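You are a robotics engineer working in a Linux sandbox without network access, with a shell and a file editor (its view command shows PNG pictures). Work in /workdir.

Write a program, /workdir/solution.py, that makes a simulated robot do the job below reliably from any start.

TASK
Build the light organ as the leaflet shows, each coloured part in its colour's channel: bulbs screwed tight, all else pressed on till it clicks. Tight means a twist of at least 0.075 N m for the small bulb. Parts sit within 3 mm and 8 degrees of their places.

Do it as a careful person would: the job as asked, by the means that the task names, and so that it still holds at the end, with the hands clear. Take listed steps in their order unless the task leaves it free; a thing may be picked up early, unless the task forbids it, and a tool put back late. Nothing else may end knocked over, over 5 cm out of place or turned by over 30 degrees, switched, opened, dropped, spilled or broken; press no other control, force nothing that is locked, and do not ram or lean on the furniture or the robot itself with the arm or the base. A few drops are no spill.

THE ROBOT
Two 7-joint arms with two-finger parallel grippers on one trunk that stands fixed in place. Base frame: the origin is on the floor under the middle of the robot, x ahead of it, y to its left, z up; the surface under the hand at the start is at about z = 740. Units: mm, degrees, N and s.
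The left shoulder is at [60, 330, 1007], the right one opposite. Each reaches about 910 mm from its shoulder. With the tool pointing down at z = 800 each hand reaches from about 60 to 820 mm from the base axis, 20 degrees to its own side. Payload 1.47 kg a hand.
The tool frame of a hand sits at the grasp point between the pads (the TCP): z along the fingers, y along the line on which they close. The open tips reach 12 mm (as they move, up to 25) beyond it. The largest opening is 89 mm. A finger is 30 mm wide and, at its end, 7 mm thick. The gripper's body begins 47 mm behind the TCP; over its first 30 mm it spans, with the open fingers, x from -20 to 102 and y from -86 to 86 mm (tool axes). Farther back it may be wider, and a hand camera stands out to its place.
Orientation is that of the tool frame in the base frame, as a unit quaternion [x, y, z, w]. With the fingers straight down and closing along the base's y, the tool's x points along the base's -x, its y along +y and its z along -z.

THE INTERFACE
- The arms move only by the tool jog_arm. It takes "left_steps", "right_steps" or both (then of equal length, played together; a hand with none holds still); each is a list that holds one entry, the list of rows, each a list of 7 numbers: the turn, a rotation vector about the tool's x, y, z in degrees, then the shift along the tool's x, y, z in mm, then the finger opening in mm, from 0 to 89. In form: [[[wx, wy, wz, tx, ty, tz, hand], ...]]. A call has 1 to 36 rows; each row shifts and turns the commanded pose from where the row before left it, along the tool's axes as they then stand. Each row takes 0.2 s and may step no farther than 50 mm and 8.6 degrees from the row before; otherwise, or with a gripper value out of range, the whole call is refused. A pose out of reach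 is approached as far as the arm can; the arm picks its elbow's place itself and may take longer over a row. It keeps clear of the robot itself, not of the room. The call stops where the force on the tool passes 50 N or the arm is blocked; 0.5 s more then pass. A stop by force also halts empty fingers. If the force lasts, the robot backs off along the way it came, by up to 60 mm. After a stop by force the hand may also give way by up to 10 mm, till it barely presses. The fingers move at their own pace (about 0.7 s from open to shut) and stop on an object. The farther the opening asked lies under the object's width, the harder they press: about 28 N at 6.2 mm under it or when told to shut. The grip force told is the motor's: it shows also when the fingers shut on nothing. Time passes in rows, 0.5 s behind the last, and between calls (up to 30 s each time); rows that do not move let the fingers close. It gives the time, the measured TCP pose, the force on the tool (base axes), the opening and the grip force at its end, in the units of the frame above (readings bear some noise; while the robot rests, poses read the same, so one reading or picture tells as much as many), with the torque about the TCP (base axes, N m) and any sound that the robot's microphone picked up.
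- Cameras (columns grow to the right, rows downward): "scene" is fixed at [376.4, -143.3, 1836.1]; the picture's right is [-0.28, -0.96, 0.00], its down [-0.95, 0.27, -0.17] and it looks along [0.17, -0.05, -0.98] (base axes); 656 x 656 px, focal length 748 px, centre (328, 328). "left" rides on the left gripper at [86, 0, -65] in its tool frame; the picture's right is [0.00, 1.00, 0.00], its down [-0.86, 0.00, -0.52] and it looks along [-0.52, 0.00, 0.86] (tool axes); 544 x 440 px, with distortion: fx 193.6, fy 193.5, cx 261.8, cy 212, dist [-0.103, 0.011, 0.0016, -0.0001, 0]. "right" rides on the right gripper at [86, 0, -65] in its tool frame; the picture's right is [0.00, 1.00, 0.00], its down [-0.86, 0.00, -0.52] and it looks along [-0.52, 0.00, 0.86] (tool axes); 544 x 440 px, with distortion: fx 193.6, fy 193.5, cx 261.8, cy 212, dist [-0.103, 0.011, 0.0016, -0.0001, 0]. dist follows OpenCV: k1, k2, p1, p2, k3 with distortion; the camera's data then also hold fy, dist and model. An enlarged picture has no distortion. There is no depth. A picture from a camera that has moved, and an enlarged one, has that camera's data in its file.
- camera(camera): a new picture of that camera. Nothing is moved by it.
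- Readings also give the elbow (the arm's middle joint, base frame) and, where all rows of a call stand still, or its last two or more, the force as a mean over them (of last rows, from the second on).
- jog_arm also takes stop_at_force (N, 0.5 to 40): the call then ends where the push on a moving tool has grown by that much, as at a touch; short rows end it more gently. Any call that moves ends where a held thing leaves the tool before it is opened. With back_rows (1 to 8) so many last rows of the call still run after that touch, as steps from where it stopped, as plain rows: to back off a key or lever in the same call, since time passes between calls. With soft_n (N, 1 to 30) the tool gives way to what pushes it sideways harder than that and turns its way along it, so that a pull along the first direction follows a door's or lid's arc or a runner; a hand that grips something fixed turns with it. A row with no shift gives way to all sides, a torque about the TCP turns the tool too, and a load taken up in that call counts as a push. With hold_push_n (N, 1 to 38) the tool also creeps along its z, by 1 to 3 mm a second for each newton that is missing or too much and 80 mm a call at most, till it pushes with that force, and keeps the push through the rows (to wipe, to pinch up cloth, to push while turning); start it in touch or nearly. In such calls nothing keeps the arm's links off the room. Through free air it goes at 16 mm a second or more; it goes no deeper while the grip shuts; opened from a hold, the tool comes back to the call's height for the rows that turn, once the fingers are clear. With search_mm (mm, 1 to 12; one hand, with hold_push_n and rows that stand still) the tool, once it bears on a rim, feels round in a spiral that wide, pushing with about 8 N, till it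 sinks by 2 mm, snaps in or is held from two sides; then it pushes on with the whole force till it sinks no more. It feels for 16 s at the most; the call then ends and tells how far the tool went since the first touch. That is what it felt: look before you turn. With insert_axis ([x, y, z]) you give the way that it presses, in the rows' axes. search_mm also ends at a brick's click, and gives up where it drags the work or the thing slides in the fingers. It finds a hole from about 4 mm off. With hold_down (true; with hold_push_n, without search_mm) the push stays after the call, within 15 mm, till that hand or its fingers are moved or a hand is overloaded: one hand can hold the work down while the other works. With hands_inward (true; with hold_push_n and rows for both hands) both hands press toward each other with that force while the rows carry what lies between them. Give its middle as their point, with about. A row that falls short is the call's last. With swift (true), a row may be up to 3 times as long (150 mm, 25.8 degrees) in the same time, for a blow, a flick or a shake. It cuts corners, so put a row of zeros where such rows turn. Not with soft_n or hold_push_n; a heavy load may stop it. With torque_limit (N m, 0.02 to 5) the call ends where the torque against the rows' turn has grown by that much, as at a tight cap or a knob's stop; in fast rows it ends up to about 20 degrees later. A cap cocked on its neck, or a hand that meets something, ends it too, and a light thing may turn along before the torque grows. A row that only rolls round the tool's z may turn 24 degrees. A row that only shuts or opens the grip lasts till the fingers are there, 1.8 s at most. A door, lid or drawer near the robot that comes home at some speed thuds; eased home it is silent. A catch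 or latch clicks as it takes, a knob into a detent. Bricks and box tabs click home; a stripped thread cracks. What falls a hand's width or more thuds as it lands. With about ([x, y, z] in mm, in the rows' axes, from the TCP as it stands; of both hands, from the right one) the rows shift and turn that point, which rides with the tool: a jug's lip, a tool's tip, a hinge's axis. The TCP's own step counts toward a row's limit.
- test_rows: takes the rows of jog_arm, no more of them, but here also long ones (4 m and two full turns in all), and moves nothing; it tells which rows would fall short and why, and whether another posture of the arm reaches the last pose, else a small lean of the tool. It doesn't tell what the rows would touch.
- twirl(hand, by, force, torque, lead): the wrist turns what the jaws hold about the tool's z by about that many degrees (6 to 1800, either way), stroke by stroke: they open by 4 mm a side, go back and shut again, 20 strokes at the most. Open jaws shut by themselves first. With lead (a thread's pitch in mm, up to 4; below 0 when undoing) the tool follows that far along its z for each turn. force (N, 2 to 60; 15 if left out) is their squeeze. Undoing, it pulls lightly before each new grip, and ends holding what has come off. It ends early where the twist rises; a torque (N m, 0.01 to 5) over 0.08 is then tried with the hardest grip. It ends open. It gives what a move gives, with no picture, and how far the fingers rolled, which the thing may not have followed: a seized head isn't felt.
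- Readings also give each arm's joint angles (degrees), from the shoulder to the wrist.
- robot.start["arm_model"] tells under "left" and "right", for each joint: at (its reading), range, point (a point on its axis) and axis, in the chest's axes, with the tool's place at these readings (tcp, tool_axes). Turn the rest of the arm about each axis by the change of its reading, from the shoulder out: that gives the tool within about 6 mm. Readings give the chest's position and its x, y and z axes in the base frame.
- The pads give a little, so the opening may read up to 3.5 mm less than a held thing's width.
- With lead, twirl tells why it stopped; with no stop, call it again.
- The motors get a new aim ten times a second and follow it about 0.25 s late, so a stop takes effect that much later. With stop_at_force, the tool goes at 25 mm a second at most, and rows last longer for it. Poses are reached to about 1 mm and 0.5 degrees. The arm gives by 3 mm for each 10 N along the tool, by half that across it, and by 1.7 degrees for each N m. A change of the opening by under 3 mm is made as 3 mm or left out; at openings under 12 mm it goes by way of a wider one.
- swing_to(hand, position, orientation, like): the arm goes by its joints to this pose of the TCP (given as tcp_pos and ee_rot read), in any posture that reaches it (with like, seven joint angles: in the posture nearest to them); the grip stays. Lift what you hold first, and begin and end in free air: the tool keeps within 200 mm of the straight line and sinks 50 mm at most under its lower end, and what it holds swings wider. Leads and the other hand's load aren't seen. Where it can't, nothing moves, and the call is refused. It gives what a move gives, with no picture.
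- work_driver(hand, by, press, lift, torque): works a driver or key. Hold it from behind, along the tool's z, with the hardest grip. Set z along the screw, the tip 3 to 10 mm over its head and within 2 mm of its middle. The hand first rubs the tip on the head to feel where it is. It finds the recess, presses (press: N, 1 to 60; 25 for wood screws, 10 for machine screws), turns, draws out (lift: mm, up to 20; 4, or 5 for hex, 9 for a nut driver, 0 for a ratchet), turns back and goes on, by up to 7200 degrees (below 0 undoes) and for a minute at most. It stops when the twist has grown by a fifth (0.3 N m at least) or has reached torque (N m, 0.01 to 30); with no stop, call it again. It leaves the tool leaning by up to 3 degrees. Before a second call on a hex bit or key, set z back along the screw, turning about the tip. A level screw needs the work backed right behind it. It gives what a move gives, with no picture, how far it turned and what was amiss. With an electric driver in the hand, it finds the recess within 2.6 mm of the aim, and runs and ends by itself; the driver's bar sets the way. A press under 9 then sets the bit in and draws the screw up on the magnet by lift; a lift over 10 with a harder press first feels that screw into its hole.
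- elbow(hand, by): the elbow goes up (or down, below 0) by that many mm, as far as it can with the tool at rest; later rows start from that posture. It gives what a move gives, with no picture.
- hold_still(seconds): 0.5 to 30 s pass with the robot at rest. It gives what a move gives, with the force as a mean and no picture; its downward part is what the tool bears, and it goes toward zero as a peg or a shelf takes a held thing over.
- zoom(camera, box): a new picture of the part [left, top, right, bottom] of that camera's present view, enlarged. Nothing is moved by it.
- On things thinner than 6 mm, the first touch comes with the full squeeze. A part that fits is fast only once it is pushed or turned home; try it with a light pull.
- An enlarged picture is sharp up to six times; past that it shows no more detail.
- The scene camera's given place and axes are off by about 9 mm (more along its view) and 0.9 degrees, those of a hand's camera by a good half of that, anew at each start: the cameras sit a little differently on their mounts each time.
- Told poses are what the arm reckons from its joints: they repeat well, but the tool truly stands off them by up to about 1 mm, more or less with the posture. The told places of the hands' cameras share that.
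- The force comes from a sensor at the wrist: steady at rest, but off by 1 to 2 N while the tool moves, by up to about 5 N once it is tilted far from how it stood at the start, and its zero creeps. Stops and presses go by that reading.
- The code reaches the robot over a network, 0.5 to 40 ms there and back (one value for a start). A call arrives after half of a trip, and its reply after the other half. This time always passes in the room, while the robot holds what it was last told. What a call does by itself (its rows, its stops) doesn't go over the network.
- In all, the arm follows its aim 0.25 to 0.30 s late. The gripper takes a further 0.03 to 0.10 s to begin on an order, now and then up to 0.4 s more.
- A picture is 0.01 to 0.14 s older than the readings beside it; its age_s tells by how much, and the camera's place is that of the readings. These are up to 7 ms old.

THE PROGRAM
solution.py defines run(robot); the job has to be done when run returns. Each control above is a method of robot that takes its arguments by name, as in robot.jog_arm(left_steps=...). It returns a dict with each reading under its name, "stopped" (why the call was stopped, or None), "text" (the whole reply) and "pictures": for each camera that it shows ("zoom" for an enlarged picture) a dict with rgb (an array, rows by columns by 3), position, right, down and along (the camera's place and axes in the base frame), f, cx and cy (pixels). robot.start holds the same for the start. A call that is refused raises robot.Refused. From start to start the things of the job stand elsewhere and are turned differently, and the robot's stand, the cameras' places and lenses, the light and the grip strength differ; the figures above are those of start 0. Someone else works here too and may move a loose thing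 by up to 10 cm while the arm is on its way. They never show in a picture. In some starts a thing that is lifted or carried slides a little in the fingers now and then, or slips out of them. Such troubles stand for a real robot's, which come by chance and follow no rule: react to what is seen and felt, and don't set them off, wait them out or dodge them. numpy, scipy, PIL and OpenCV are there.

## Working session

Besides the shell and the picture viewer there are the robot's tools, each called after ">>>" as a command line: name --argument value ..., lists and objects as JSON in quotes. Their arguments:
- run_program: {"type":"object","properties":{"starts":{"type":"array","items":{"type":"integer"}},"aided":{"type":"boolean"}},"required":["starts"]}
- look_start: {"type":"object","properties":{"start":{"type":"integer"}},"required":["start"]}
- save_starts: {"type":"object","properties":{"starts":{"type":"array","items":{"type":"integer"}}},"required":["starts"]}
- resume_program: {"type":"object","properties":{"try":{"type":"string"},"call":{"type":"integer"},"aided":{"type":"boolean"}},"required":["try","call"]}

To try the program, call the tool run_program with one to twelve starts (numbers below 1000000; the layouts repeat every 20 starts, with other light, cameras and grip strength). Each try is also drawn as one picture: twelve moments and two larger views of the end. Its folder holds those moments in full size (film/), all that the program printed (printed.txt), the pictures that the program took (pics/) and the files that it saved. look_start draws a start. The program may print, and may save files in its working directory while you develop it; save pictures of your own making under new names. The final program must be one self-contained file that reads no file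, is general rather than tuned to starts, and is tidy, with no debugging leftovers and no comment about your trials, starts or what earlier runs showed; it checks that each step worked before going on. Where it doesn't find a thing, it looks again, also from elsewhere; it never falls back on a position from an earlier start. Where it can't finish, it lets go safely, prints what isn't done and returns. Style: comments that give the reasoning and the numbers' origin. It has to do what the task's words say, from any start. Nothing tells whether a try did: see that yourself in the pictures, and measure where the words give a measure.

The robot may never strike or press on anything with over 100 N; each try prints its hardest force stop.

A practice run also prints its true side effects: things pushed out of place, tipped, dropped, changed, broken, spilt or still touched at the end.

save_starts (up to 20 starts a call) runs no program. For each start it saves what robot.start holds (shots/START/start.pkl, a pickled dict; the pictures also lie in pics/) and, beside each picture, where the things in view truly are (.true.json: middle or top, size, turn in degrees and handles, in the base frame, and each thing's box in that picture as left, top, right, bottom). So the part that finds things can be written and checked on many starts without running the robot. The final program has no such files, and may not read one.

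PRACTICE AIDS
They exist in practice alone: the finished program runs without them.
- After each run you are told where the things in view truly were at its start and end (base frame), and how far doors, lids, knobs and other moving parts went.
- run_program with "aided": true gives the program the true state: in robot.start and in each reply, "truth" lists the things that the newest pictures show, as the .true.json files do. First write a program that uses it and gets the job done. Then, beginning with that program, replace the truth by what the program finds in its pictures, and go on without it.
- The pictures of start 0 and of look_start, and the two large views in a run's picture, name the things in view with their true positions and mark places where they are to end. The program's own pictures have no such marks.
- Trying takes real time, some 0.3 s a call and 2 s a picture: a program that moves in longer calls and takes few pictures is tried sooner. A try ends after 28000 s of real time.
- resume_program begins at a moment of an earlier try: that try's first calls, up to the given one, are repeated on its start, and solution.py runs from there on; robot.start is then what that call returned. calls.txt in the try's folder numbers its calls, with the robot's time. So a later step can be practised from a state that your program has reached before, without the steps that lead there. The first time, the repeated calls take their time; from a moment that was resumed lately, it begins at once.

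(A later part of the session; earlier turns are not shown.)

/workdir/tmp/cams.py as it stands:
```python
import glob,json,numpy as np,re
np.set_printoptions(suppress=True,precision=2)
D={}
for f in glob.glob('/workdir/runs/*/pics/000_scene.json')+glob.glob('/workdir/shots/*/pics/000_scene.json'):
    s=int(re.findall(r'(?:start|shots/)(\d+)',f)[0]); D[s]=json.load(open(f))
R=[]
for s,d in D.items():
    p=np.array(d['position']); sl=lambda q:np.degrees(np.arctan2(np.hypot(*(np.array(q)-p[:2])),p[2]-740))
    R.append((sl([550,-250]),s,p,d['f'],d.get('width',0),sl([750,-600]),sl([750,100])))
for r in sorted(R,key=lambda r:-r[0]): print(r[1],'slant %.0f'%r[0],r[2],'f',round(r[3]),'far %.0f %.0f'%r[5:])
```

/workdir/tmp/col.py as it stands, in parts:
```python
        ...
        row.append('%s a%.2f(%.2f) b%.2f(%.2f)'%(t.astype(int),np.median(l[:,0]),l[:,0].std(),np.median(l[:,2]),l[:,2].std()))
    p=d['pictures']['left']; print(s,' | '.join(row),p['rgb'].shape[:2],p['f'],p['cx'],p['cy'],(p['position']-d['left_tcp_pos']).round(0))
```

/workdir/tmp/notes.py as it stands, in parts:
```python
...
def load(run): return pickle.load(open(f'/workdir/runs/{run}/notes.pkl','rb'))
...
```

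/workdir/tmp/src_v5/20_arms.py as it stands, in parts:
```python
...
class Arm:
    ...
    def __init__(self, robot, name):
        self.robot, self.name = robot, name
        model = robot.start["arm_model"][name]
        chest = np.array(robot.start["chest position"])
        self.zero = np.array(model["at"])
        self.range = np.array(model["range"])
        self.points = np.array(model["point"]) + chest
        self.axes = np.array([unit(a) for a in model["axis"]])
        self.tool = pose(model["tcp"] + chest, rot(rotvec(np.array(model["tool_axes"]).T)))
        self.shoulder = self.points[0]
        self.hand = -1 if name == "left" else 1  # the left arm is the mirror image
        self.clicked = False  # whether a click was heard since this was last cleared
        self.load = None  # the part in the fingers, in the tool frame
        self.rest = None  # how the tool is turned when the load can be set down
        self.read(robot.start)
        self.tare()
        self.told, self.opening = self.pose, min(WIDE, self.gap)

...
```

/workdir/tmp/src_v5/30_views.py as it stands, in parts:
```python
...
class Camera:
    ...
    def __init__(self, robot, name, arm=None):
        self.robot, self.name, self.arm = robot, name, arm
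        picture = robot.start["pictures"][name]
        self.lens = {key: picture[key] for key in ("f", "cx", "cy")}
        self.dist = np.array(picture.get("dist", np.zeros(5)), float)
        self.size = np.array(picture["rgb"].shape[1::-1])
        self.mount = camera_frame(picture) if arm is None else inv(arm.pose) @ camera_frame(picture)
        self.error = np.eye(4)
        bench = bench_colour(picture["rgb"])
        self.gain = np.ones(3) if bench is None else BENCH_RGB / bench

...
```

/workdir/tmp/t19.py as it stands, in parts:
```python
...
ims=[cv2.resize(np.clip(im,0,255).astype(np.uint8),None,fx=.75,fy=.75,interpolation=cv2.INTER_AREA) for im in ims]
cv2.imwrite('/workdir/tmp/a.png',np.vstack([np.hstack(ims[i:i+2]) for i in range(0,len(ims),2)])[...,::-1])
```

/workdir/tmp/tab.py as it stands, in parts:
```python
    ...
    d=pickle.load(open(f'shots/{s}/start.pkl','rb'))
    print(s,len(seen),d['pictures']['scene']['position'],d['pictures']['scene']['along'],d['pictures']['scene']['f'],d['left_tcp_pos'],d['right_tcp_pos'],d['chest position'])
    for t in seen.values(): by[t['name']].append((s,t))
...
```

>>> save_starts --starts '[1020,1021,1022,1023,1024,1025,1026,1027,1028,1029,1030,1031,1032,1033,1034,1035,1036,1037,1038,1039]'

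```text
shots/1020: start.pkl, pics/000_scene.true.json, pics/000_right.true.json, pics/000_left.true.json
shots/1021: start.pkl, pics/000_scene.true.json, pics/000_right.true.json, pics/000_left.true.json
shots/1022: start.pkl, pics/000_scene.true.json, pics/000_right.true.json, pics/000_left.true.json
shots/1023: start.pkl, pics/000_scene.true.json, pics/000_right.true.json, pics/000_left.true.json
shots/1024: start.pkl, pics/000_scene.true.json, pics/000_right.true.json, pics/000_left.true.json
shots/1025: start.pkl, pics/000_scene.true.json, pics/000_right.true.json, pics/000_left.true.json
shots/1026: start.pkl, pics/000_scene.true.json, pics/000_right.true.json, pics/000_left.true.json
shots/1027: start.pkl, pics/000_scene.true.json, pics/000_right.true.json, pics/000_left.true.json
shots/1028: start.pkl, pics/000_scene.true.json, pics/000_right.true.json, pics/000_left.true.json
shots/1029: start.pkl, pics/000_scene.true.json, pics/000_right.true.json, pics/000_left.true.json
shots/1030: start.pkl, pics/000_scene.true.json, pics/000_right.true.json, pics/000_left.true.json
shots/1031: start.pkl, pics/000_scene.true.json, pics/000_right.true.json, pics/000_left.true.json
shots/1032: start.pkl, pics/000_scene.true.json, pics/000_right.true.json, pics/000_left.true.json
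shots/1033: start.pkl, pics/000_scene.true.json, pics/000_right.true.json, pics/000_left.true.json
shots/1034: start.pkl, pics/000_scene.true.json, pics/000_right.true.json, pics/000_left.true.json
shots/1035: start.pkl, pics/000_scene.true.json, pics/000_right.true.json, pics/000_left.true.json
shots/1036: start.pkl, pics/000_scene.true.json, pics/000_right.true.json, pics/000_left.true.json
shots/1037: start.pkl, pics/000_scene.true.json, pics/000_right.true.json, pics/000_left.true.json
shots/1038: start.pkl, pics/000_scene.true.json, pics/000_right.true.json, pics/000_left.true.json
shots/1039: start.pkl, pics/000_scene.true.json, pics/000_right.true.json, pics/000_left.true.json
```

>>> save_starts --starts '[1040,1041,1042,1043,1044,1045,1046,1047,1048,1049,1050,1051,1052,1053,1054,1055,1056,1057,1058,1059]'

```text
shots/1040: start.pkl, pics/000_scene.true.json, pics/000_right.true.json, pics/000_left.true.json
shots/1041: start.pkl, pics/000_scene.true.json, pics/000_right.true.json, pics/000_left.true.json
shots/1042: start.pkl, pics/000_scene.true.json, pics/000_right.true.json, pics/000_left.true.json
shots/1043: start.pkl, pics/000_scene.true.json, pics/000_right.true.json, pics/000_left.true.json
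shots/1044: start.pkl, pics/000_scene.true.json, pics/000_right.true.json, pics/000_left.true.json
shots/1045: start.pkl, pics/000_scene.true.json, pics/000_right.true.json, pics/000_left.true.json
shots/1046: start.pkl, pics/000_scene.true.json, pics/000_right.true.json, pics/000_left.true.json
shots/1047: start.pkl, pics/000_scene.true.json, pics/000_right.true.json, pics/000_left.true.json
shots/1048: start.pkl, pics/000_scene.true.json, pics/000_right.true.json, pics/000_left.true.json
shots/1049: start.pkl, pics/000_scene.true.json, pics/000_right.true.json, pics/000_left.true.json
shots/1050: start.pkl, pics/000_scene.true.json, pics/000_right.true.json, pics/000_left.true.json
shots/1051: start.pkl, pics/000_scene.true.json, pics/000_right.true.json, pics/000_left.true.json
shots/1052: start.pkl, pics/000_scene.true.json, pics/000_right.true.json, pics/000_left.true.json
shots/1053: start.pkl, pics/000_scene.true.json, pics/000_right.true.json, pics/000_left.true.json
shots/1054: start.pkl, pics/000_scene.true.json, pics/000_right.true.json, pics/000_left.true.json
shots/1055: start.pkl, pics/000_scene.true.json, pics/000_right.true.json, pics/000_left.true.json
shots/1056: start.pkl, pics/000_scene.true.json, pics/000_right.true.json, pics/000_left.true.json
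shots/1057: start.pkl, pics/000_scene.true.json, pics/000_right.true.json, pics/000_left.true.json
shots/1058: start.pkl, pics/000_scene.true.json, pics/000_right.true.json, pics/000_left.true.json
shots/1059: start.pkl, pics/000_scene.true.json, pics/000_right.true.json, pics/000_left.true.json
```

>>> save_starts --starts '[1060,1061,1062,1063,1064,1065,1066,1067,1068,1069,1070,1071,1072,1073,1074,1075,1076,1077,1078,1079]'

```text
shots/1060: start.pkl, pics/000_scene.true.json, pics/000_right.true.json, pics/000_left.true.json
shots/1061: start.pkl, pics/000_scene.true.json, pics/000_right.true.json, pics/000_left.true.json
shots/1062: start.pkl, pics/000_scene.true.json, pics/000_right.true.json, pics/000_left.true.json
shots/1063: start.pkl, pics/000_scene.true.json, pics/000_right.true.json, pics/000_left.true.json
shots/1064: start.pkl, pics/000_scene.true.json, pics/000_right.true.json, pics/000_left.true.json
shots/1065: start.pkl, pics/000_scene.true.json, pics/000_right.true.json, pics/000_left.true.json
shots/1066: start.pkl, pics/000_scene.true.json, pics/000_right.true.json, pics/000_left.true.json
shots/1067: start.pkl, pics/000_scene.true.json, pics/000_right.true.json, pics/000_left.true.json
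shots/1068: start.pkl, pics/000_scene.true.json, pics/000_right.true.json, pics/000_left.true.json
shots/1069: start.pkl, pics/000_scene.true.json, pics/000_right.true.json, pics/000_left.true.json
shots/1070: start.pkl, pics/000_scene.true.json, pics/000_right.true.json, pics/000_left.true.json
shots/1071: start.pkl, pics/000_scene.true.json, pics/000_right.true.json, pics/000_left.true.json
shots/1072: start.pkl, pics/000_scene.true.json, pics/000_right.true.json, pics/000_left.true.json
shots/1073: start.pkl, pics/000_scene.true.json, pics/000_right.true.json, pics/000_left.true.json
shots/1074: start.pkl, pics/000_scene.true.json, pics/000_right.true.json, pics/000_left.true.json
shots/1075: start.pkl, pics/000_scene.true.json, pics/000_right.true.json, pics/000_left.true.json
shots/1076: start.pkl, pics/000_scene.true.json, pics/000_right.true.json, pics/000_left.true.json
shots/1077: start.pkl, pics/000_scene.true.json, pics/000_right.true.json, pics/000_left.true.json
shots/1078: start.pkl, pics/000_scene.true.json, pics/000_right.true.json, pics/000_left.true.json
shots/1079: start.pkl, pics/000_scene.true.json, pics/000_right.true.json, pics/000_left.true.json
```

>>> save_starts --starts '[1080,1081,1082,1083,1084,1085,1086,1087,1088,1089,1090,1091,1092,1093,1094,1095,1096,1097,1098,1099]'

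```text
shots/1080: start.pkl, pics/000_scene.true.json, pics/000_right.true.json, pics/000_left.true.json
shots/1081: start.pkl, pics/000_scene.true.json, pics/000_right.true.json, pics/000_left.true.json
shots/1082: start.pkl, pics/000_scene.true.json, pics/000_right.true.json, pics/000_left.true.json
shots/1083: start.pkl, pics/000_scene.true.json, pics/000_right.true.json, pics/000_left.true.json
shots/1084: start.pkl, pics/000_scene.true.json, pics/000_right.true.json, pics/000_left.true.json
shots/1085: start.pkl, pics/000_scene.true.json, pics/000_right.true.json, pics/000_left.true.json
shots/1086: start.pkl, pics/000_scene.true.json, pics/000_right.true.json, pics/000_left.true.json
shots/1087: start.pkl, pics/000_scene.true.json, pics/000_right.true.json, pics/000_left.true.json
shots/1088: start.pkl, pics/000_scene.true.json, pics/000_right.true.json, pics/000_left.true.json
shots/1089: start.pkl, pics/000_scene.true.json, pics/000_right.true.json, pics/000_left.true.json
shots/1090: start.pkl, pics/000_scene.true.json, pics/000_right.true.json, pics/000_left.true.json
shots/1091: start.pkl, pics/000_scene.true.json, pics/000_right.true.json, pics/000_left.true.json
shots/1092: start.pkl, pics/000_scene.true.json, pics/000_right.true.json, pics/000_left.true.json
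shots/1093: start.pkl, pics/000_scene.true.json, pics/000_right.true.json, pics/000_left.true.json
shots/1094: start.pkl, pics/000_scene.true.json, pics/000_right.true.json, pics/000_left.true.json
shots/1095: start.pkl, pics/000_scene.true.json, pics/000_right.true.json, pics/000_left.true.json
shots/1096: start.pkl, pics/000_scene.true.json, pics/000_right.true.json, pics/000_left.true.json
shots/1097: start.pkl, pics/000_scene.true.json, pics/000_right.true.json, pics/000_left.true.json
shots/1098: start.pkl, pics/000_scene.true.json, pics/000_right.true.json, pics/000_left.true.json
shots/1099: start.pkl, pics/000_scene.true.json, pics/000_right.true.json, pics/000_left.true.json
```

```bash
cd /workdir && python3 tmp/cams.py | head -22; python3 tmp/cams.py | wc -l; python3 - <<'EOF'
import pickle,glob,numpy as np,cv2,subprocess
np.set_printoptions(suppress=True,precision=1)
R=[];Z=[]
for f in glob.glob('/workdir/shots/*/start.pkl'):
    s=pickle.load(open(f,'rb')); p=s['pictures']
    R.append([*s['chest position'],*s['left_tcp_pos'],*s['right_tcp_pos'],p['left']['f'],p['right']['f'],*p['scene']['rgb'].shape[:2],*p['left']['rgb'].shape[:2]])
R=np.array(R); print(R.min(0)); print(R.max(0))
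S=[l.split()[0] for l in subprocess.check_output(['python3','tmp/cams.py'],text=True).splitlines()]
S=[s for s in S if int(s)>=1000][:8]; ims=[]
for s in S:
    im=cv2.resize(pickle.load(open(f'/workdir/shots/{s}/start.pkl','rb'))['pictures']['scene']['rgb'],(360,360),interpolation=cv2.INTER_AREA); cv2.putText(im,s,(4,20),0,.7,(255,0,255),2); ims.append(im)
cv2.imwrite('/workdir/tmp/a.png',np.vstack([np.hstack(ims[:4]),np.hstack(ims[4:])])[...,::-1])
EOF
```

```text
1056 slant 68 [  -47.2 -1016.   1126.3] f 727 far 67 74
1036 slant 68 [-183.7 -903.3 1131.3] f 737 far 68 74
33 slant 62 [ 346.   605.8 1217. ] f 773 far 69 54
1092 slant 53 [  38.7 -948.2 1380.5] f 785 far 51 63
1019 slant 52 [ 169.8 -974.5 1369.4] f 656 far 48 63
1009 slant 51 [ 329.2  567.6 1424. ] f 622 far 61 43
1072 slant 50 [  257.6 -1013.   1428. ] f 765 far 43 61
1059 slant 50 [  315.6 -1006.2  1406.7] f 641 far 42 61
1099 slant 44 [ 298.3 -935.9 1494.5] f 662 far 37 56
23 slant 42 [  27.4 -973.7 1739.1] f 901 far 39 52
32 slant 40 [  -9.6 -984.3 1852.6] f 901 far 37 50
51 slant 36 [ 268.7  509.7 1844.4] f 901 far 48 30
1043 slant 35 [ 350.1 -800.8 1564. ] f 575 far 29 50
3 slant 35 [ 344.3 -788.2 1569.7] f 687 far 28 50
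1023 slant 32 [ 100.6 -805.1 1900.8] f 901 far 30 44
1022 slant 29 [ 372.2 -722.6 1634.2] f 816 far 24 45
1097 slant 28 [ 172.5  185.  1812.1] f 901 far 42 29
1018 slant 22 [ 126.4 -362.2 1803.8] f 859 far 32 36
36 slant 22 [ 257.2 -552.1 1801.7] f 575 far 25 38
1000 slant 21 [ 157.1 -149.9 1783.1] f 830 far 36 32
28 slant 21 [ 161.  -253.1 1743.2] f 699 far 34 34
1049 slant 21 [ 161.7 -383.2 1801.7] f 759 far 31 36
144
[  -0.2   -0.2 1006.6  383.9  -91.4  987.5  285.1 -551.7  989.7  193.6
  193.6  656.   656.   440.   544. ]
[   0.3    0.2 1007.3  564.4  429.8 1095.1  465.1 -358.8 1095.3  193.6
  193.6  656.   656.   440.   544. ]
```

View /workdir/tmp/a.png

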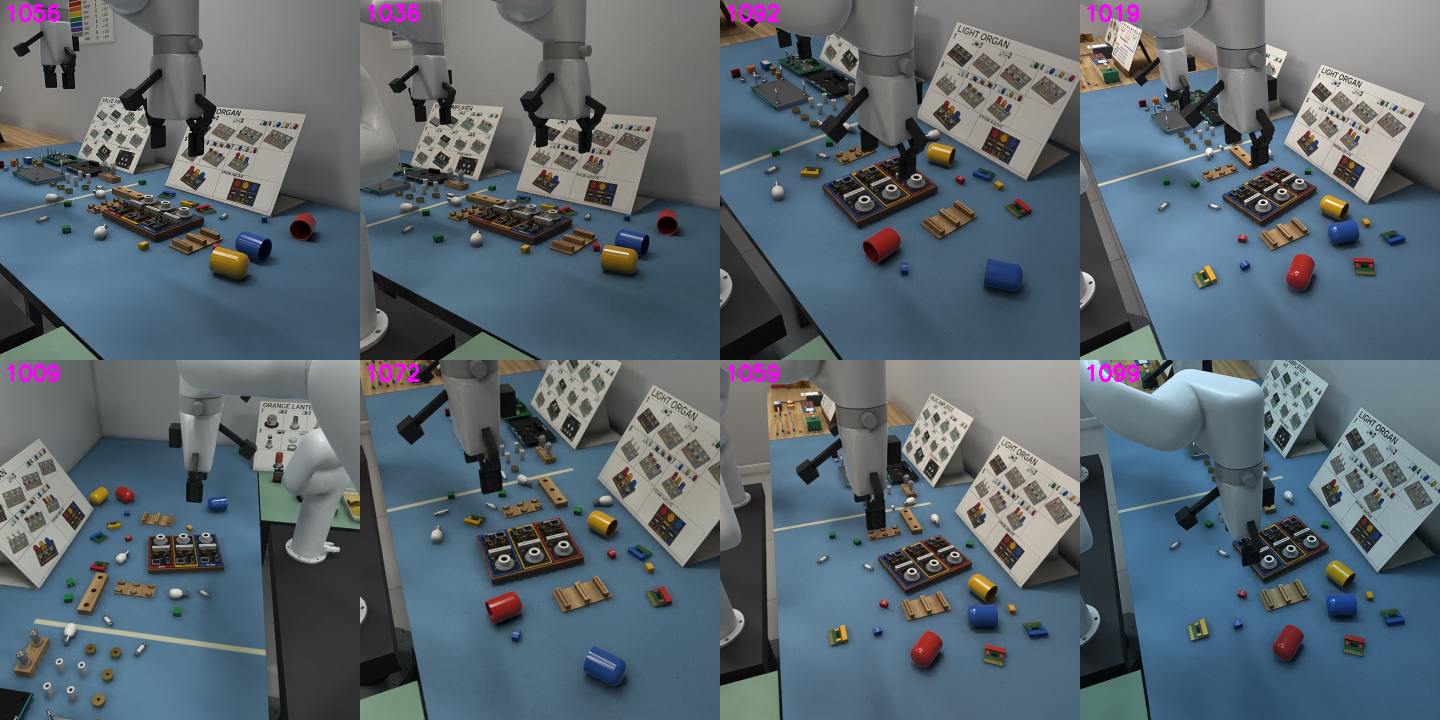

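```bash
cd /workdir && wc -l src/* && cat src/00_doc* src/10_geometry* src/20_arms*
```

```text
    11 src/00_doc.py
   112 src/10_geometry.py
   232 src/20_arms.py
   167 src/30_views.py
   175 src/40_board.py
   233 src/50_parts.py
   138 src/60_bench.py
   143 src/70_grips.py
   289 src/80_workplace.py
   251 src/85_hands.py
   315 src/90_job.py
  2066 total
"""Builds the light organ in the leaflet's order: fuses, relays, fader caps, bulbs,
filter cards and domes, each coloured part in the channel of its colour.

The printed outlines on the base calibrate the cameras. Parts are found by fitting
models of them to enlarged pictures. A part that lies on its side is picked up by
the left hand and passed to the right one, which does all the fitting. A push fit
counts as done when it has clicked and its top is felt at the right height, a bulb
when it has reached its torque and its height. After any setback the hands are
cleared, the bench is surveyed anew and the part is tried again.
"""

from functools import lru_cache
from itertools import product

import cv2
import numpy as np
from scipy.optimize import least_squares
from scipy.spatial.transform import Rotation

# --------------------------------------------------------------------------
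# Geometry. A pose is a 4 x 4 matrix; lengths are mm and angles degrees.
# --------------------------------------------------------------------------

EX, EY, EZ = np.eye(3)
TABLE = 740.0  # height of the bench, from the robot's description


def rot(vector):
    return Rotation.from_rotvec(vector, degrees=True).as_matrix()


def rotvec(matrix):
    return Rotation.from_matrix(matrix).as_rotvec(degrees=True)


def pose(place=(0, 0, 0), turn=None):
    out = np.eye(4)
    out[:3, 3] = place
    if turn is not None:
        out[:3, :3] = turn
    return out


def nudge(six):
    """A small pose from a shift and a rotation vector."""
    return pose(six[:3], rot(six[3:6]))


def inv(t):
    return pose(-t[:3, :3].T @ t[:3, 3], t[:3, :3].T)


def apply(t, points):
    return np.asarray(points, float) @ t[:3, :3].T + t[:3, 3]


def shifted(t, by):
    """The pose moved along the base's axes."""
    return pose(t[:3, 3] + by, t[:3, :3])


def backed(t, by):
    """A tool pose drawn back along its fingers."""
    return shifted(t, -by * t[:3, 2])


def at_height(t, z):
    return shifted(t, (z - t[2, 3]) * EZ)


def unit(v):
    return np.asarray(v, float) / np.linalg.norm(v)


def wrap(angle):
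    return (angle + 180.0) % 360.0 - 180.0


def heading(v):
    return np.degrees(np.arctan2(v[1], v[0]))


def level(angle):
    return np.array([np.cos(np.radians(angle)), np.sin(np.radians(angle)), 0.0])


def angle_between(a, b):
    return np.degrees(np.arccos(np.clip(unit(a) @ unit(b), -1, 1)))


def turn_onto(a, b):
    """The shortest rotation that takes direction a to direction b."""
    axis = np.cross(a, b)
    if np.linalg.norm(axis) < 1e-9:
        return np.eye(3)
    return rot(unit(axis) * angle_between(a, b))


def tool_turn(yaw, pitch=0.0, roll=0.0):
    """Fingers down with the camera towards yaw; pitch lifts the camera's side."""
    return rot(yaw * EZ) @ np.diag([1.0, -1.0, -1.0]) @ rot(roll * EX) @ rot(pitch * EY)


def yaw_and_lean(turn):
    """Splits a tool's orientation into a yaw and the lean that follows it."""
    lean = turn_onto(-EZ, turn[:, 2])
    return heading(lean.T @ turn[:, 0]), rotvec(lean)


def box_corners(size, centre=(0, 0, 0)):
    signs = np.array([[x, y, z] for x in (-1, 1) for y in (-1, 1) for z in (-1, 1)])
    return signs * np.asarray(size) / 2 + centre


def revolved(profile, sides=24):
    """Points of a body of revolution about z, from its (z, radius) profile."""
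    return np.array([r * level(a) + z * EZ for z, r in profile for a in np.arange(sides) * 360 / sides])


class Setback(Exception):
    """A step did not work; the caller looks again and tries anew."""


# --------------------------------------------------------------------------
# The arms
# --------------------------------------------------------------------------

CAMERA_AT = np.array([86.0, 0.0, -65.0])  # hand camera in the tool frame
CAMERA_ALONG = unit([-0.5175, 0.0, 0.8557])
FINGER_HALF = 15.0  # half the width of a finger
WIDE = 89.0
ROW_MM, ROW_DEG, MAX_ROWS = 45.0, 8.3, 36  # just inside the limits of jog_arm

# Force per mm that the aim lies beyond a touch (outwards, sideways, up), as felt
# on the bench. Aiming straight down also pushes outwards, which jams a card.
STIFFNESS = np.array([[2.2, 0.0, -1.25], [0.0, 1.9, 0.0], [-1.25, 0.0, 3.2]])


def tip_reach(gap):
    """How far the tips stand beyond the TCP; felt on the bench at each opening."""
    return float(np.interp(gap, [0, 15, 30, 50, 70, 89], [24.3, 25.0, 24.8, 22.6, 18.7, 12.3]))


class Arm:
    """One arm: its kinematics, its readings and the pose it was last told."""

    def __init__(self, robot, name):
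        self.robot, self.name = robot, name
        model = robot.start["arm_model"][name]
        chest = np.array(robot.start["chest position"])
        self.zero = np.array(model["at"])
        self.range = np.array(model["range"])
        self.points = np.array(model["point"]) + chest
        self.axes = np.array([unit(a) for a in model["axis"]])
        self.tool = pose(model["tcp"] + chest, rot(rotvec(np.array(model["tool_axes"]).T)))
        self.shoulder = self.points[0]
        self.hand = -1 if name == "left" else 1  # the left arm is the mirror image
        self.clicked = False  # whether a click was heard since this was last cleared
        self.load = None  # the part in the fingers, in the tool frame
        self.rest = None  # how the tool is turned when the load can be set down
        self.read(robot.start)
        self.tare()
        self.told, self.opening = self.pose, min(WIDE, self.gap)

    def read(self, reply):
        key = self.name + "_"
        self.pose = pose(reply[key + "tcp_pos"], Rotation.from_quat(reply[key + "ee_rot"]).as_matrix())
        self.gap = reply[key + "finger_gap"]
        self.squeeze = reply[key + "grip_force"]
        self.force = np.array(reply[key + "wrist_force"])
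        self.torque = np.array(reply[key + "ft_torque"])
        self.joints = np.array(reply[key + "joint angles"])
        self.clicked |= any(word in str(reply.get("heard")) for word in ("snap", "click"))
        return reply

    def forward(self, joints):
        """The tool's pose, and a point on each joint's axis with that axis."""
        turns = rot(self.axes * (joints - self.zero)[:, None])
        t, points, axes = np.eye(4), [], []
        for point, axis, turn in zip(self.points, self.axes, turns):
            points.append(apply(t, point))
            axes.append(t[:3, :3] @ axis)
            t = t @ pose(point - turn @ point, turn)
        return t @ self.tool, np.array(points), np.array(axes)

    def azimuth(self, t):
        return heading(backed(t, 250)[:3, 3] - self.shoulder)  # the wrist is 250 mm back

    def roll(self, t):
        """Yaw of the hand against the arm's plane; the last joint follows it."""
        return wrap(yaw_and_lean(t[:3, :3])[0] - self.azimuth(t))

    def posture(self, t):
        """Joint angles for this pose with the elbow up, or None where there are none."""
        if np.linalg.norm(backed(t, 247)[:3, 3] - self.shoulder) > 730:
            return None
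        q = np.array([self.hand * self.azimuth(t), 10, 0, 100, 0, 70, -self.hand * self.roll(t)])
        free = [0, 1, 3, 4, 5, 6]
        low, high = self.range[:, 0] + 5, self.range[:, 1] - 5
        low[3] = 38  # the elbow is straight at 23 degrees; stay clear of that
        for _ in range(30):
            tool, points, axes = self.forward(q)
            error = np.r_[(t[:3, 3] - tool[:3, 3]) / 300, np.radians(rotvec(t[:3, :3] @ tool[:3, :3].T))]
            if np.linalg.norm(error) < 3e-3:
                return q
            jac = np.vstack([np.cross(axes, tool[:3, 3] - points).T / 300, axes.T])[:, free]
            step = np.degrees(jac.T @ np.linalg.solve(jac @ jac.T + 2e-4 * np.eye(6), error))
            q[free] += step * min(1.0, 25 / abs(step).max())
            q = np.clip(q, low, high)
        return None

    def line(self, start, end, mm=ROW_MM, deg=ROW_DEG, roll=None):
        """Poses along a straight line. Given the wrist's present roll, the hand
        yaws the way round that keeps the last joint inside its range."""
        yaw0, lean0 = yaw_and_lean(start[:3, :3])
        yaw1, lean1 = yaw_and_lean(end[:3, :3])
        swing = wrap(yaw1 - yaw0)
        if roll is not None:
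            wanted = self.roll(end) - roll + wrap(self.azimuth(end) - self.azimuth(start))
            swing = wanted + wrap(swing - wanted)
        way = end[:3, 3] - start[:3, 3]
        turn = np.hypot(swing, 1.2 * np.linalg.norm(lean1 - lean0))
        n = max(1, int(np.ceil(max(np.linalg.norm(way) / mm, turn / deg))))
        while True:
            poses = [pose(start[:3, 3] + s * way, rot(lean0 + s * (lean1 - lean0)) @ tool_turn(yaw0 + s * swing))
                     for s in np.arange(n + 1) / n]
            if all(np.linalg.norm(rotvec(a[:3, :3].T @ b[:3, :3])) <= ROW_DEG + 0.2
                   for a, b in zip(poses, poses[1:])):
                return poses[1:]
            n += 1

    def route(self, *stops):
        """Poses through several stops, minding the range of the last joint."""
        guess = -self.hand * self.joints[6]
        roll = guess + wrap(self.roll(self.told) - guess)
        poses = [self.told]
        for stop in stops:
            if np.allclose(stop[:3, :3], poses[-1][:3, :3], atol=0.05) and \
                    np.linalg.norm(stop[:2, 3] - poses[-1][:2, 3]) < 60:
                poses += self.line(poses[-1], stop)
            else:
                poses += self.line(poses[-1], stop, roll=roll)
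                roll = self.roll(stop)
        return poses[1:]

    def rows(self, poses):
        rows, last = [], self.told
        for t in poses:
            step = inv(last) @ t
            rows.append([*map(float, rotvec(step[:3, :3])), *map(float, step[:3, 3]), float(self.opening)])
            last = t
        return rows

    def jog(self, poses, **options):
        """Plays the poses as rows and returns the reply of the last call."""
        for i in range(0, len(poses), MAX_ROWS):
            chunk = poses[i:i + MAX_ROWS]
            reply = self.read(self.robot.jog_arm(**{self.name + "_steps": [self.rows(chunk)]}, **options))
            self.told = chunk[-1]
            if "left the tool" in str(reply["stopped"]) or (self.load is not None and self.gap < 3):
                raise Setback("it has slipped out of the fingers")
            if reply["stopped"] or "hold_push_n" in options:
                self.told = self.pose  # the robot's own aim is now where the tool is
                break
        return reply

    def miss(self, goal):
        """How far the tool is from the goal; a degree counts as two millimetres."""
        off = inv(goal) @ self.pose
        return max(np.linalg.norm(off[:3, 3]), 2 * np.linalg.norm(rotvec(off[:3, :3])))

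    def move(self, *stops, opening=None, within=1.5):
        """Moves through free air and comes to rest. Rows are steps from the robot's
        own aim, so errors add up; what the readings show to be left is made up for."""
        if opening is not None:
            self.opening = float(np.clip(opening, 0, WIDE))
        for _ in range(4):
            reply = self.jog(self.route(*stops) + [stops[-1]] * 2)
            if reply["stopped"] or self.miss(stops[-1]) < within:
                break
            self.told, stops = self.pose, stops[-1:]
        if reply["stopped"] or self.miss(stops[-1]) > 3:
            raise Setback(f"the {self.name} arm fell short by {self.miss(stops[-1]):.0f} mm: {reply['stopped']}")

    def retreat(self, by):
        """Draws away from a touch. While pushing, the robot's aim is not where the
        tool is, so afterwards the aim is taken from the readings."""
        self.jog(self.line(self.told, shifted(self.told, by), 15) + [shifted(self.told, by)] * 2)
        self.told = self.pose

    def feel(self, end, force, mm=5.0):
        """Moves till the tool is pushed with that force; tells whether it was."""
        return bool(self.jog(self.line(self.told, end, mm), stop_at_force=force)["stopped"])

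    def tare(self):
        self.free_force, self.free_torque = self.force, self.torque

    def bear(self, force):
        """One step towards pushing straight down with that force and no other."""
        outwards = rot(self.azimuth(self.pose) * EZ)
        missing = force * EZ - (self.force - self.free_force)
        step = -outwards @ np.linalg.solve(STIFFNESS, outwards.T @ missing)
        return self.jog([shifted(self.told, step)] * 3)

    def push(self, force, floor):
        """Presses harder and harder, up to that force, till something clicks or the
        TCP is down at the floor. Tells the force that it got to."""
        for _ in range(16):
            now = (self.force - self.free_force)[2]
            if self.clicked or now > force - 1.2 or self.pose[2, 3] < floor:
                break
            self.bear(min(force, max(now, 0) + 7))
        return (self.force - self.free_force)[2]

    def ease(self):
        """Takes the strain out of the arm, so that nothing springs when the fingers open."""
        for _ in range(3):
            if np.linalg.norm(self.force - self.free_force - EZ) < 1.5:
                break
            self.bear(1)

    def pressure_point(self, z):
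        """Where on the level plane at z the push on the tool acts."""
        force, torque = self.force - self.free_force, 1000 * (self.torque - self.free_torque)
        down = (z - self.pose[2, 3]) * EZ
        return self.pose[:3, 3] + down + np.cross(EZ, torque - np.cross(down, force)) / max(force[2], 1.0)

    def fingers(self, opening):
        self.opening = float(np.clip(opening, 0, WIDE))
        return self.jog([self.told] * 3)

    def twirl(self, **options):
        reply = self.read(self.robot.twirl(hand=self.name, **options))
        self.told, self.opening = self.pose, self.gap
        return reply

    def swing(self, t):
        """Goes by the joints, which also brings the elbow back up."""
        like = self.posture(t)
        if like is None:
            raise Setback(f"the {self.name} arm has no posture for that pose")
        try:
            reply = self.read(self.robot.swing_to(
                hand=self.name, position=t[:3, 3].tolist(), like=like.tolist(),
                orientation=Rotation.from_matrix(t[:3, :3]).as_quat().tolist()))
        except self.robot.Refused as why:
            raise Setback(f"the {self.name} arm cannot swing there: {why}") from why
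        self.told = self.pose if reply["stopped"] else t


def viewing_pose(target, turn, distance):
    """The tool pose whose camera has the target straight ahead at that distance."""
    return pose(target - turn @ (CAMERA_AT + distance * CAMERA_ALONG), turn)
```

```bash
cd /workdir && cat src/80_workplace*
```

```text
# --------------------------------------------------------------------------
# Finding things
# --------------------------------------------------------------------------

# Out of the scene camera's view of the bench.
PARKED = {"left": pose([230, 620, 960], tool_turn(60)), "right": pose([120, -660, 960], tool_turn(-80))}

# Views of the base from all round: the hand's roll and pitch, and the camera's distance.
STATIONS = {"right": ((-150, 12, 300), (-75, 0, 260), (0, 25, 340), (75, 0, 260), (150, 12, 300)),
            "left": ((-150, 31, 330), (-60, 31, 300), (0, 31, 400), (60, 31, 300), (150, 31, 330))}


class Workplace:
    """The robot's arms and cameras, and what is known of the things on the bench."""

    def __init__(self, robot):
        self.left, self.right = self.arms = Arm(robot, "left"), Arm(robot, "right")
        self.scene = Camera(robot, "scene")
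        self.cameras = {arm: Camera(robot, arm.name, arm) for arm in self.arms}
        self.board = None  # the pose of the base
        self.fixed = None  # heights of what is no part of the kit
        self.foreign = None  # the cells of the small things among that
        self.loose = []  # the parts on the bench
        self.fitted = []  # the parts at home, in the base's frame
        self.bare = []  # views of the empty base, each with the base's pose at the time
        self.sweeps = 0  # how often the hand cameras have searched the bench
        self.doubts = []  # places where taking a part has failed

    def park(self):
        for arm in self.arms:
            if arm.miss(PARKED[arm.name]) > 10:
                arm.swing(PARKED[arm.name])

    def tiles(self):
        """The whole scene in nine enlarged pictures, with the arms out of the way."""
        self.park()
        step = (self.scene.size[0] - 50) / 3  # they overlap by the length of a dome
        return [self.scene.zoom([i * step, j * step, (i + 1) * step + 50, (j + 1) * step + 50])
                for i in range(3) for j in range(3)]

    def board_view(self, arm, roll, pitch, distance):
        """A pose from which the arm's camera sees the base, leaning out as far as it must."""
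        centre = self.board[:3, 3]
        azimuth = heading(centre - arm.shoulder)
        for lean in range(0, 60, 10):
            t = viewing_pose(centre, rot(-lean * level(azimuth + 90)) @ tool_turn(azimuth + roll, pitch), distance)
            if arm.posture(t) is not None:
                return t
        return None

    def calibrate(self):
        """Finds the base, takes out the errors of the cameras' places, and maps the bench."""
        self.board = spot_board(self.tiles(), (250, -650), (800, 150))
        self.board = fit_board(self.scene.look(self.board[:3, 3], 150), self.board, rise=10)[0]
        views, boards = [], []
        for arm in self.arms[::-1]:
            for station in STATIONS[arm.name]:
                t = self.board_view(arm, *station)
                if t is None:
                    continue
                arm.swing(t)
                view = self.cameras[arm].look(self.board[:3, 3], 130)
                if not views:
                    self.board = spot_board([view], self.board[:2, 3] - 50, self.board[:2, 3] + 50)
                board, share = fit_board(view, self.board, (14, 6, 2.5, 1.2), rise=10)
                log('  cal', arm.name, station[0], share)  #D
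                if share > 0.4:
                    views.append(view)
                    boards.append(board)
            arm.swing(PARKED[arm.name])
        if any(sum(view.camera.arm is arm for view in views) < 2 for arm in self.arms):
            raise Setback("the base cannot be made out")
        self.board = calibrate(views, boards)
        log('  spread', *[np.linalg.norm(fit_board(view, self.board)[0][:3, 3] - self.board[:3, 3]) for view in views])  #D
        if any(np.linalg.norm(fit_board(view, self.board)[0][:3, 3] - self.board[:3, 3]) > 3 for view in views):
            raise Setback("the views of the base do not agree")
        tiles, overview = self.tiles(), self.scene.look(self.board[:3, 3], 150)
        seen = spot_board([overview], self.board[:2, 3] - 50, self.board[:2, 3] + 50)
        seen, share = fit_board(overview, seen, rise=10)
        log('  overview', share)  #D
        if share < 0.3:
            raise Setback("the base is not where it was")
        self.scene.error = inv(overview.told) @ self.board @ inv(seen) @ overview.frame
        self.scene.error = fit_camera(overview, self.board)[0]
        self.bare = [(view, self.board) for view in views]
        self.take_stock(tiles)
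        log('  board', self.board[:3, 3], heading(self.board[:3, 0]))  #D

    def take_stock(self, tiles):
        """Finds the kit's parts and maps all else. Small things that are not
        clearly parts of the kit are taken for the neighbour's."""
        self.loose = find_parts(tiles, BENCH, self.solids())
        log('  stock', sum(p.likeness > 0.7 for p in self.loose), [(str(p), p.centre[:2].round().tolist(), round(float(p.likeness), 2)) for p in self.loose if p.likeness < 0.8 and p.centre[0] < 900])  #D
        self.fixed = fixtures(tiles, self.solids() + [part.points for part in self.loose if part.likeness > 0.7])
        _, patches, stats, _ = cv2.connectedComponentsWithStats((self.fixed > 0).astype(np.uint8))
        self.foreign = cv2.dilate((stats[patches, cv2.CC_STAT_AREA] < 2000).astype(np.uint8), disc(11)) > 0

    def fitted_solids(self):
        return [apply(self.board, part.points) for part in self.fitted]

    def solids(self):
        """The base with all that is on it, as convex point sets."""
        plinth = box_corners((*BOARD_SIZE, BOARD_TOP), (0, 0, -BOARD_TOP / 2))
        return [apply(self.board, points) for points in [plinth] + FITTINGS] + self.fitted_solids()

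    def heights(self, without=None):
        """How high things stand over each cell of the bench."""
        heights = self.fixed.copy()
        for points in self.solids() + [part.points for part in self.loose if part is not without]:
            np.maximum(heights, points[:, 2].max() - TABLE, out=heights, where=BENCH.cover(points, 1))
        return heights

    def survey(self):
        """Looks over the whole bench anew."""
        tiles = self.tiles()
        board, share = fit_board(self.scene.look(self.board[:3, 3], 150), self.board, solids=self.fitted_solids())
        if share < 0.4:
            board = spot_board(tiles, self.board[:2, 3] - 130, self.board[:2, 3] + 130)
            board, share = fit_board(self.scene.look(board[:3, 3], 150), board, solids=self.fitted_solids())
        log('  survey', share, board[:3, 3] - self.board[:3, 3])  #D
        if share > 0.3:
            self.board = at_height(board, self.board[2, 3])
        self.loose = find_parts(tiles, BENCH, self.solids(), KIT)

    def sweep(self, kind, colour):
        """Looks down on the bench with the hand cameras, for a part that is
        hidden from the scene camera. What they show outranks what that one showed."""
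        self.park()
        views, slant = [], (31, 10, 50)[self.sweeps % 3]  # glare goes with the angle
        self.sweeps += 1
        for arm, rows in ((self.right, (-690, -490, -290)), (self.left, (-100, 80))):
            camera = self.cameras[arm]
            for y, x in product(rows, (330, 530, 730)):
                places = [viewing_pose(np.array([x, y, TABLE]), tool_turn(0, pitch), 380) for pitch in (slant, 31, 45, 60)]
                for t in [t for t in places if arm.posture(t) is not None][:1]:
                    arm.swing(t)
                    views.append(camera.zoom([*(0.25 * camera.size), *(0.75 * camera.size)]))
            arm.swing(PARKED[arm.name])
        seen = find_parts(views, BENCH, self.solids(), (kind, colour))
        parts, self.loose = seen + self.loose, []
        for part in sorted(parts, key=lambda part: -part.likeness - 0.3 * (part in seen) - part.lodged):
            if not any(overlap(part, other) for other in self.loose):
                self.loose.append(part)

    def search_base(self, kind, colour):
        """Looks for a part that has fallen on the base. Two of the views of the empty
        base are taken again, and all that is as it was, or fitted since, is blanked."""
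        self.park()
        views = []
        for bare, board in sorted(self.bare, key=lambda old: old[0].frame[2, 3]):
            arm, t = bare.camera.arm, self.board @ inv(board) @ bare.tool
            if len(views) == 2 or arm.posture(t) is None:
                continue
            arm.swing(t)
            view = bare.camera.look(self.board[:3, 3], 130)
            now = fit_board(view, self.board, solids=self.fitted_solids())[0]
            corners = box_corners((*BOARD_SIZE, 0))[::2]
            warp = cv2.getPerspectiveTransform(bare.project(apply(board, corners)).astype(np.float32),
                                               view.project(apply(now, corners)).astype(np.float32))
            old = cv2.warpPerspective(bare.smooth, warp, view.rgb.shape[1::-1])
            # Shadows darken by up to a third, and edges shift by a few pixels.
            same = ((view.smooth < cv2.dilate(old, disc(5)) + 25) & (view.smooth > cv2.erode(old, disc(5)) / 1.5 - 10)).all(-1)
            blank = ~closed(opened(~same, 3), 15)
            for points in self.fitted_solids():
                blank |= view.cover(apply(now @ inv(self.board), points), 1.5)
            view.blank(blank | ~view.cover(apply(now, box_corners((*BOARD_SIZE, 60), 8 * EZ)), 25))
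            views.append(view)
            self.park()
        part = len(views) == 2 and find_lodged(views, Grid(self.board[:2, 3] - 150, self.board[:2, 3] + 150, 1.0), kind, colour)
        note(self, "base", views, part or Part(kind, colour, self.board), None if part else 130)  #D
        if part and part.score > 0.35 and apply(inv(self.board), part.centre)[2] > 0:
            self.loose = [other for other in self.loose if not overlap(part, other)] + [part]

    def trust(self, part):
        """A part's likeness, less for each failure to take one from its place."""
        failures = sum(np.linalg.norm(part.centre - place) < 12 for place in self.doubts)
        return min(part.likeness, 1) - 0.2 * failures - 0.3 * BENCH.lookup(self.foreign, part.centre)

    def candidate(self, kind, colour):
        """The loose part that is most surely of the kind wanted. One that lies on
        the base comes first, as it is in the way."""
        def seen():  # the leaflet's pictures look like parts, too
            return [part for part in self.loose if part.kind is kind and part.colour == colour
                    and BENCH.lookup(self.fixed, part.centre) <= RACK_HEIGHT]

        due = 1 if colour else 3 - sum(part.kind is kind for part in self.fitted)
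        if sum(part.likeness > 0.7 for part in seen()) < due or max(map(self.trust, seen())) < 0.45:
            self.search_base(kind, colour)
        if max(map(self.trust, seen()), default=0) < 0.45:
            self.sweep(kind, colour)
        log('  candidates', *[f'{p.centre[0]:.0f},{p.centre[1]:.0f}:{self.trust(p):.2f}{"L"*p.lodged}' for p in seen()])  #D
        if not seen():
            raise Setback("it is nowhere to be seen")
        return max(seen(), key=lambda part: self.trust(part) + 0.5 * part.lodged)

    def look_at(self, arm, part):
        """Takes the part's pose from close by."""
        view = self.cameras[arm].look(part.centre, part.kind.radius + 15)
        fit = fit_part([view], part, (6, 4, 2, 1.5), hidden=behind_fingers(view.tool, arm.gap))
        piece = apply(part.pose, part.kind.pieces[0][0].mean(0))
        other = find_at(view, part.kind, part.colour, view.project(piece))
        if other.score > fit.score + 0.1:
            fit = other
        note(self, "look", [view], fit)  #D
        if BENCH.lookup(self.foreign, fit.centre):
            if fit.standing or fit.likeness < 0.82:
                raise Setback("it is not where it seemed to be")
            own = BENCH.cover(fit.points, 10) & self.foreign
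            self.fixed[own] = self.foreign[own] = 0
        if fit.likeness > 0.82:  # whatever else was seen in its place was a piece of it
            self.loose = [other for other in self.loose if other is part or not overlap(fit, other)]
        touching = self.heights(part)[BENCH.cover(fit.points, 2 if fit.likeness > 0.75 else 10)].any()
        if (fit.standing and fit.kind not in (RELAY, CAP)) or fit.likeness < (0.9 if touching else 0.75):
            fit = self.look_from_aside(arm, fit, view, touching)
        if fit.likeness < 0.62:
            raise Setback("it is not where it was")
        part.pose, part.score, part.top_known, part.lodged = fit.pose, fit.score, fit.top_known, fit.lodged
        return view

    def look_from_aside(self, arm, part, view, touching):
        """With a second view, tells how a part rests, and whether it is up on what it touches."""
        start = arm.told
        arm.move(shifted(start, 25 * EZ - 50 * level(arm.azimuth(start))))
        views = [view, self.cameras[arm].look(part.centre, part.kind.radius + 25)]
        arm.move(start)
        piece = view.project(apply(part.pose, part.kind.pieces[0][0].mean(0)))
        resting = fit_part(views, part, (4, 3, 2, 1.5))
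        other = best_fit(views, part.kind, part.colour, lambda z: view.on_plane(piece, z), RESTING)
        if other.score > resting.score + 0.08:
            resting = other
        grid = Grid(part.centre[:2] - 55, part.centre[:2] + 55, 1.0)
        lodged = touching and find_lodged(views, grid, part.kind, part.colour)
        log('  aside', part.score, resting.score, resting.pose[2, :3], lodged and lodged.score, lodged and lodged.centre - resting.centre)  #D
        note(self, "aside", views[1:], lodged or resting)  #D
        return lodged if lodged and lodged.score > resting.score + 0.08 else resting

    def look_at_board(self, place):
        """Takes the base's pose anew with the right hand's camera, as it slides
        easily; place is where it matters most. Tells whether the picture was clear."""
        arm = self.right
        view = self.cameras[arm].look(0.4 * place + 0.6 * self.board[:3, 3], 120)
        solids = self.fitted_solids() + [apply(view.tool, box_corners(high - low, (high + low) / 2))
                                         for low, high in gripper_boxes(arm.gap)[3:]]
        if arm.load is not None:
            solids.append(apply(view.tool, arm.load.points))
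        board, share = fit_board(view, self.board, solids=solids)
        if share < 0.6:
            board, share = max((board, share), fit_board(view, self.board, (14, 6, 2.5, 1.2), solids), key=lambda fit: fit[1])
        log('  board', share, self.board[:3, :3].T @ (apply(board @ inv(self.board), place) - place), heading(board[:3, 0]) - heading(self.board[:3, 0]))  #D
        if share > 0.45:
            self.board = at_height(board, self.board[2, 3])
        return share > 0.45

    def find_board(self):
        """Looks for the base up to 130 mm from where it was, with the right hand well over it."""
        centre = self.board[:3, 3]
        view = self.cameras[self.right].look(centre, 200)
        old, self.board = self.board, at_height(spot_board([view], centre[:2] - 130, centre[:2] + 130), centre[2])
        if not self.look_at_board(self.board[:3, 3]):
            self.board = old
            raise Setback("the base is not where it was")

    def look_at_load(self, holder, viewer):
        """Where the held part is in the fingers, as it can slide and turn between the pads."""
        load = holder.load
        view = self.cameras[viewer].look(apply(holder.pose, load.centre), load.kind.radius + 15)
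        tool = view.tool if viewer is holder else holder.pose
        # A hand's own camera looks between its fingers and cannot tell how far off the part is.
        spread = (0.6, 0.2, 0.6, 0.5, 1, 0.5) if viewer is holder else (3, 0.4, 3, 0.4, 5, 0.4)
        # Little of a part stands out of the left hand, but colours show against its fingers.
        hidden = behind_fingers(tool, holder.gap, holder is self.right or load.kind is BULB)

        def fit_from(x, z, tilt):
            guess = load.at(tool @ pose(load.centre + [x, 0, z], rot(tilt * EY) @ load.pose[:3, :3]))
            fit = fit_part([view], guess, (4, 3, 2, 1.5), spread, tool[:3, :3], hidden)
            return fit.score - 0.005 * np.hypot(x, z) - 0.002 * abs(tilt), fit

        fits = [fit_from(0, 0, 0)]
        if fits[0][0] < 0.8 and viewer is holder:
            fits += [fit_from(s, s, 0) for s in (-7, -3.5, 3.5, 7)]
        elif fits[0][0] < 0.8:
            fits += [fit_from(x, z, tilt) for x in (-6, 0, 6) for z in (-6, 0, 6, 12) for tilt in (-15, 0, 15)]
        fit = max(fits, key=lambda fit: fit[0])[1]
        note(self, "load", [view], fit)  #D
        fit = fit.at(inv(tool) @ fit.pose, fit.score)
        log('  load', holder.name[0], 'by', viewer.name[0], fit.score, fit.centre - load.centre, rotvec(fit.pose[:3, :3] @ load.pose[:3, :3].T))  #D
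        return fit
```

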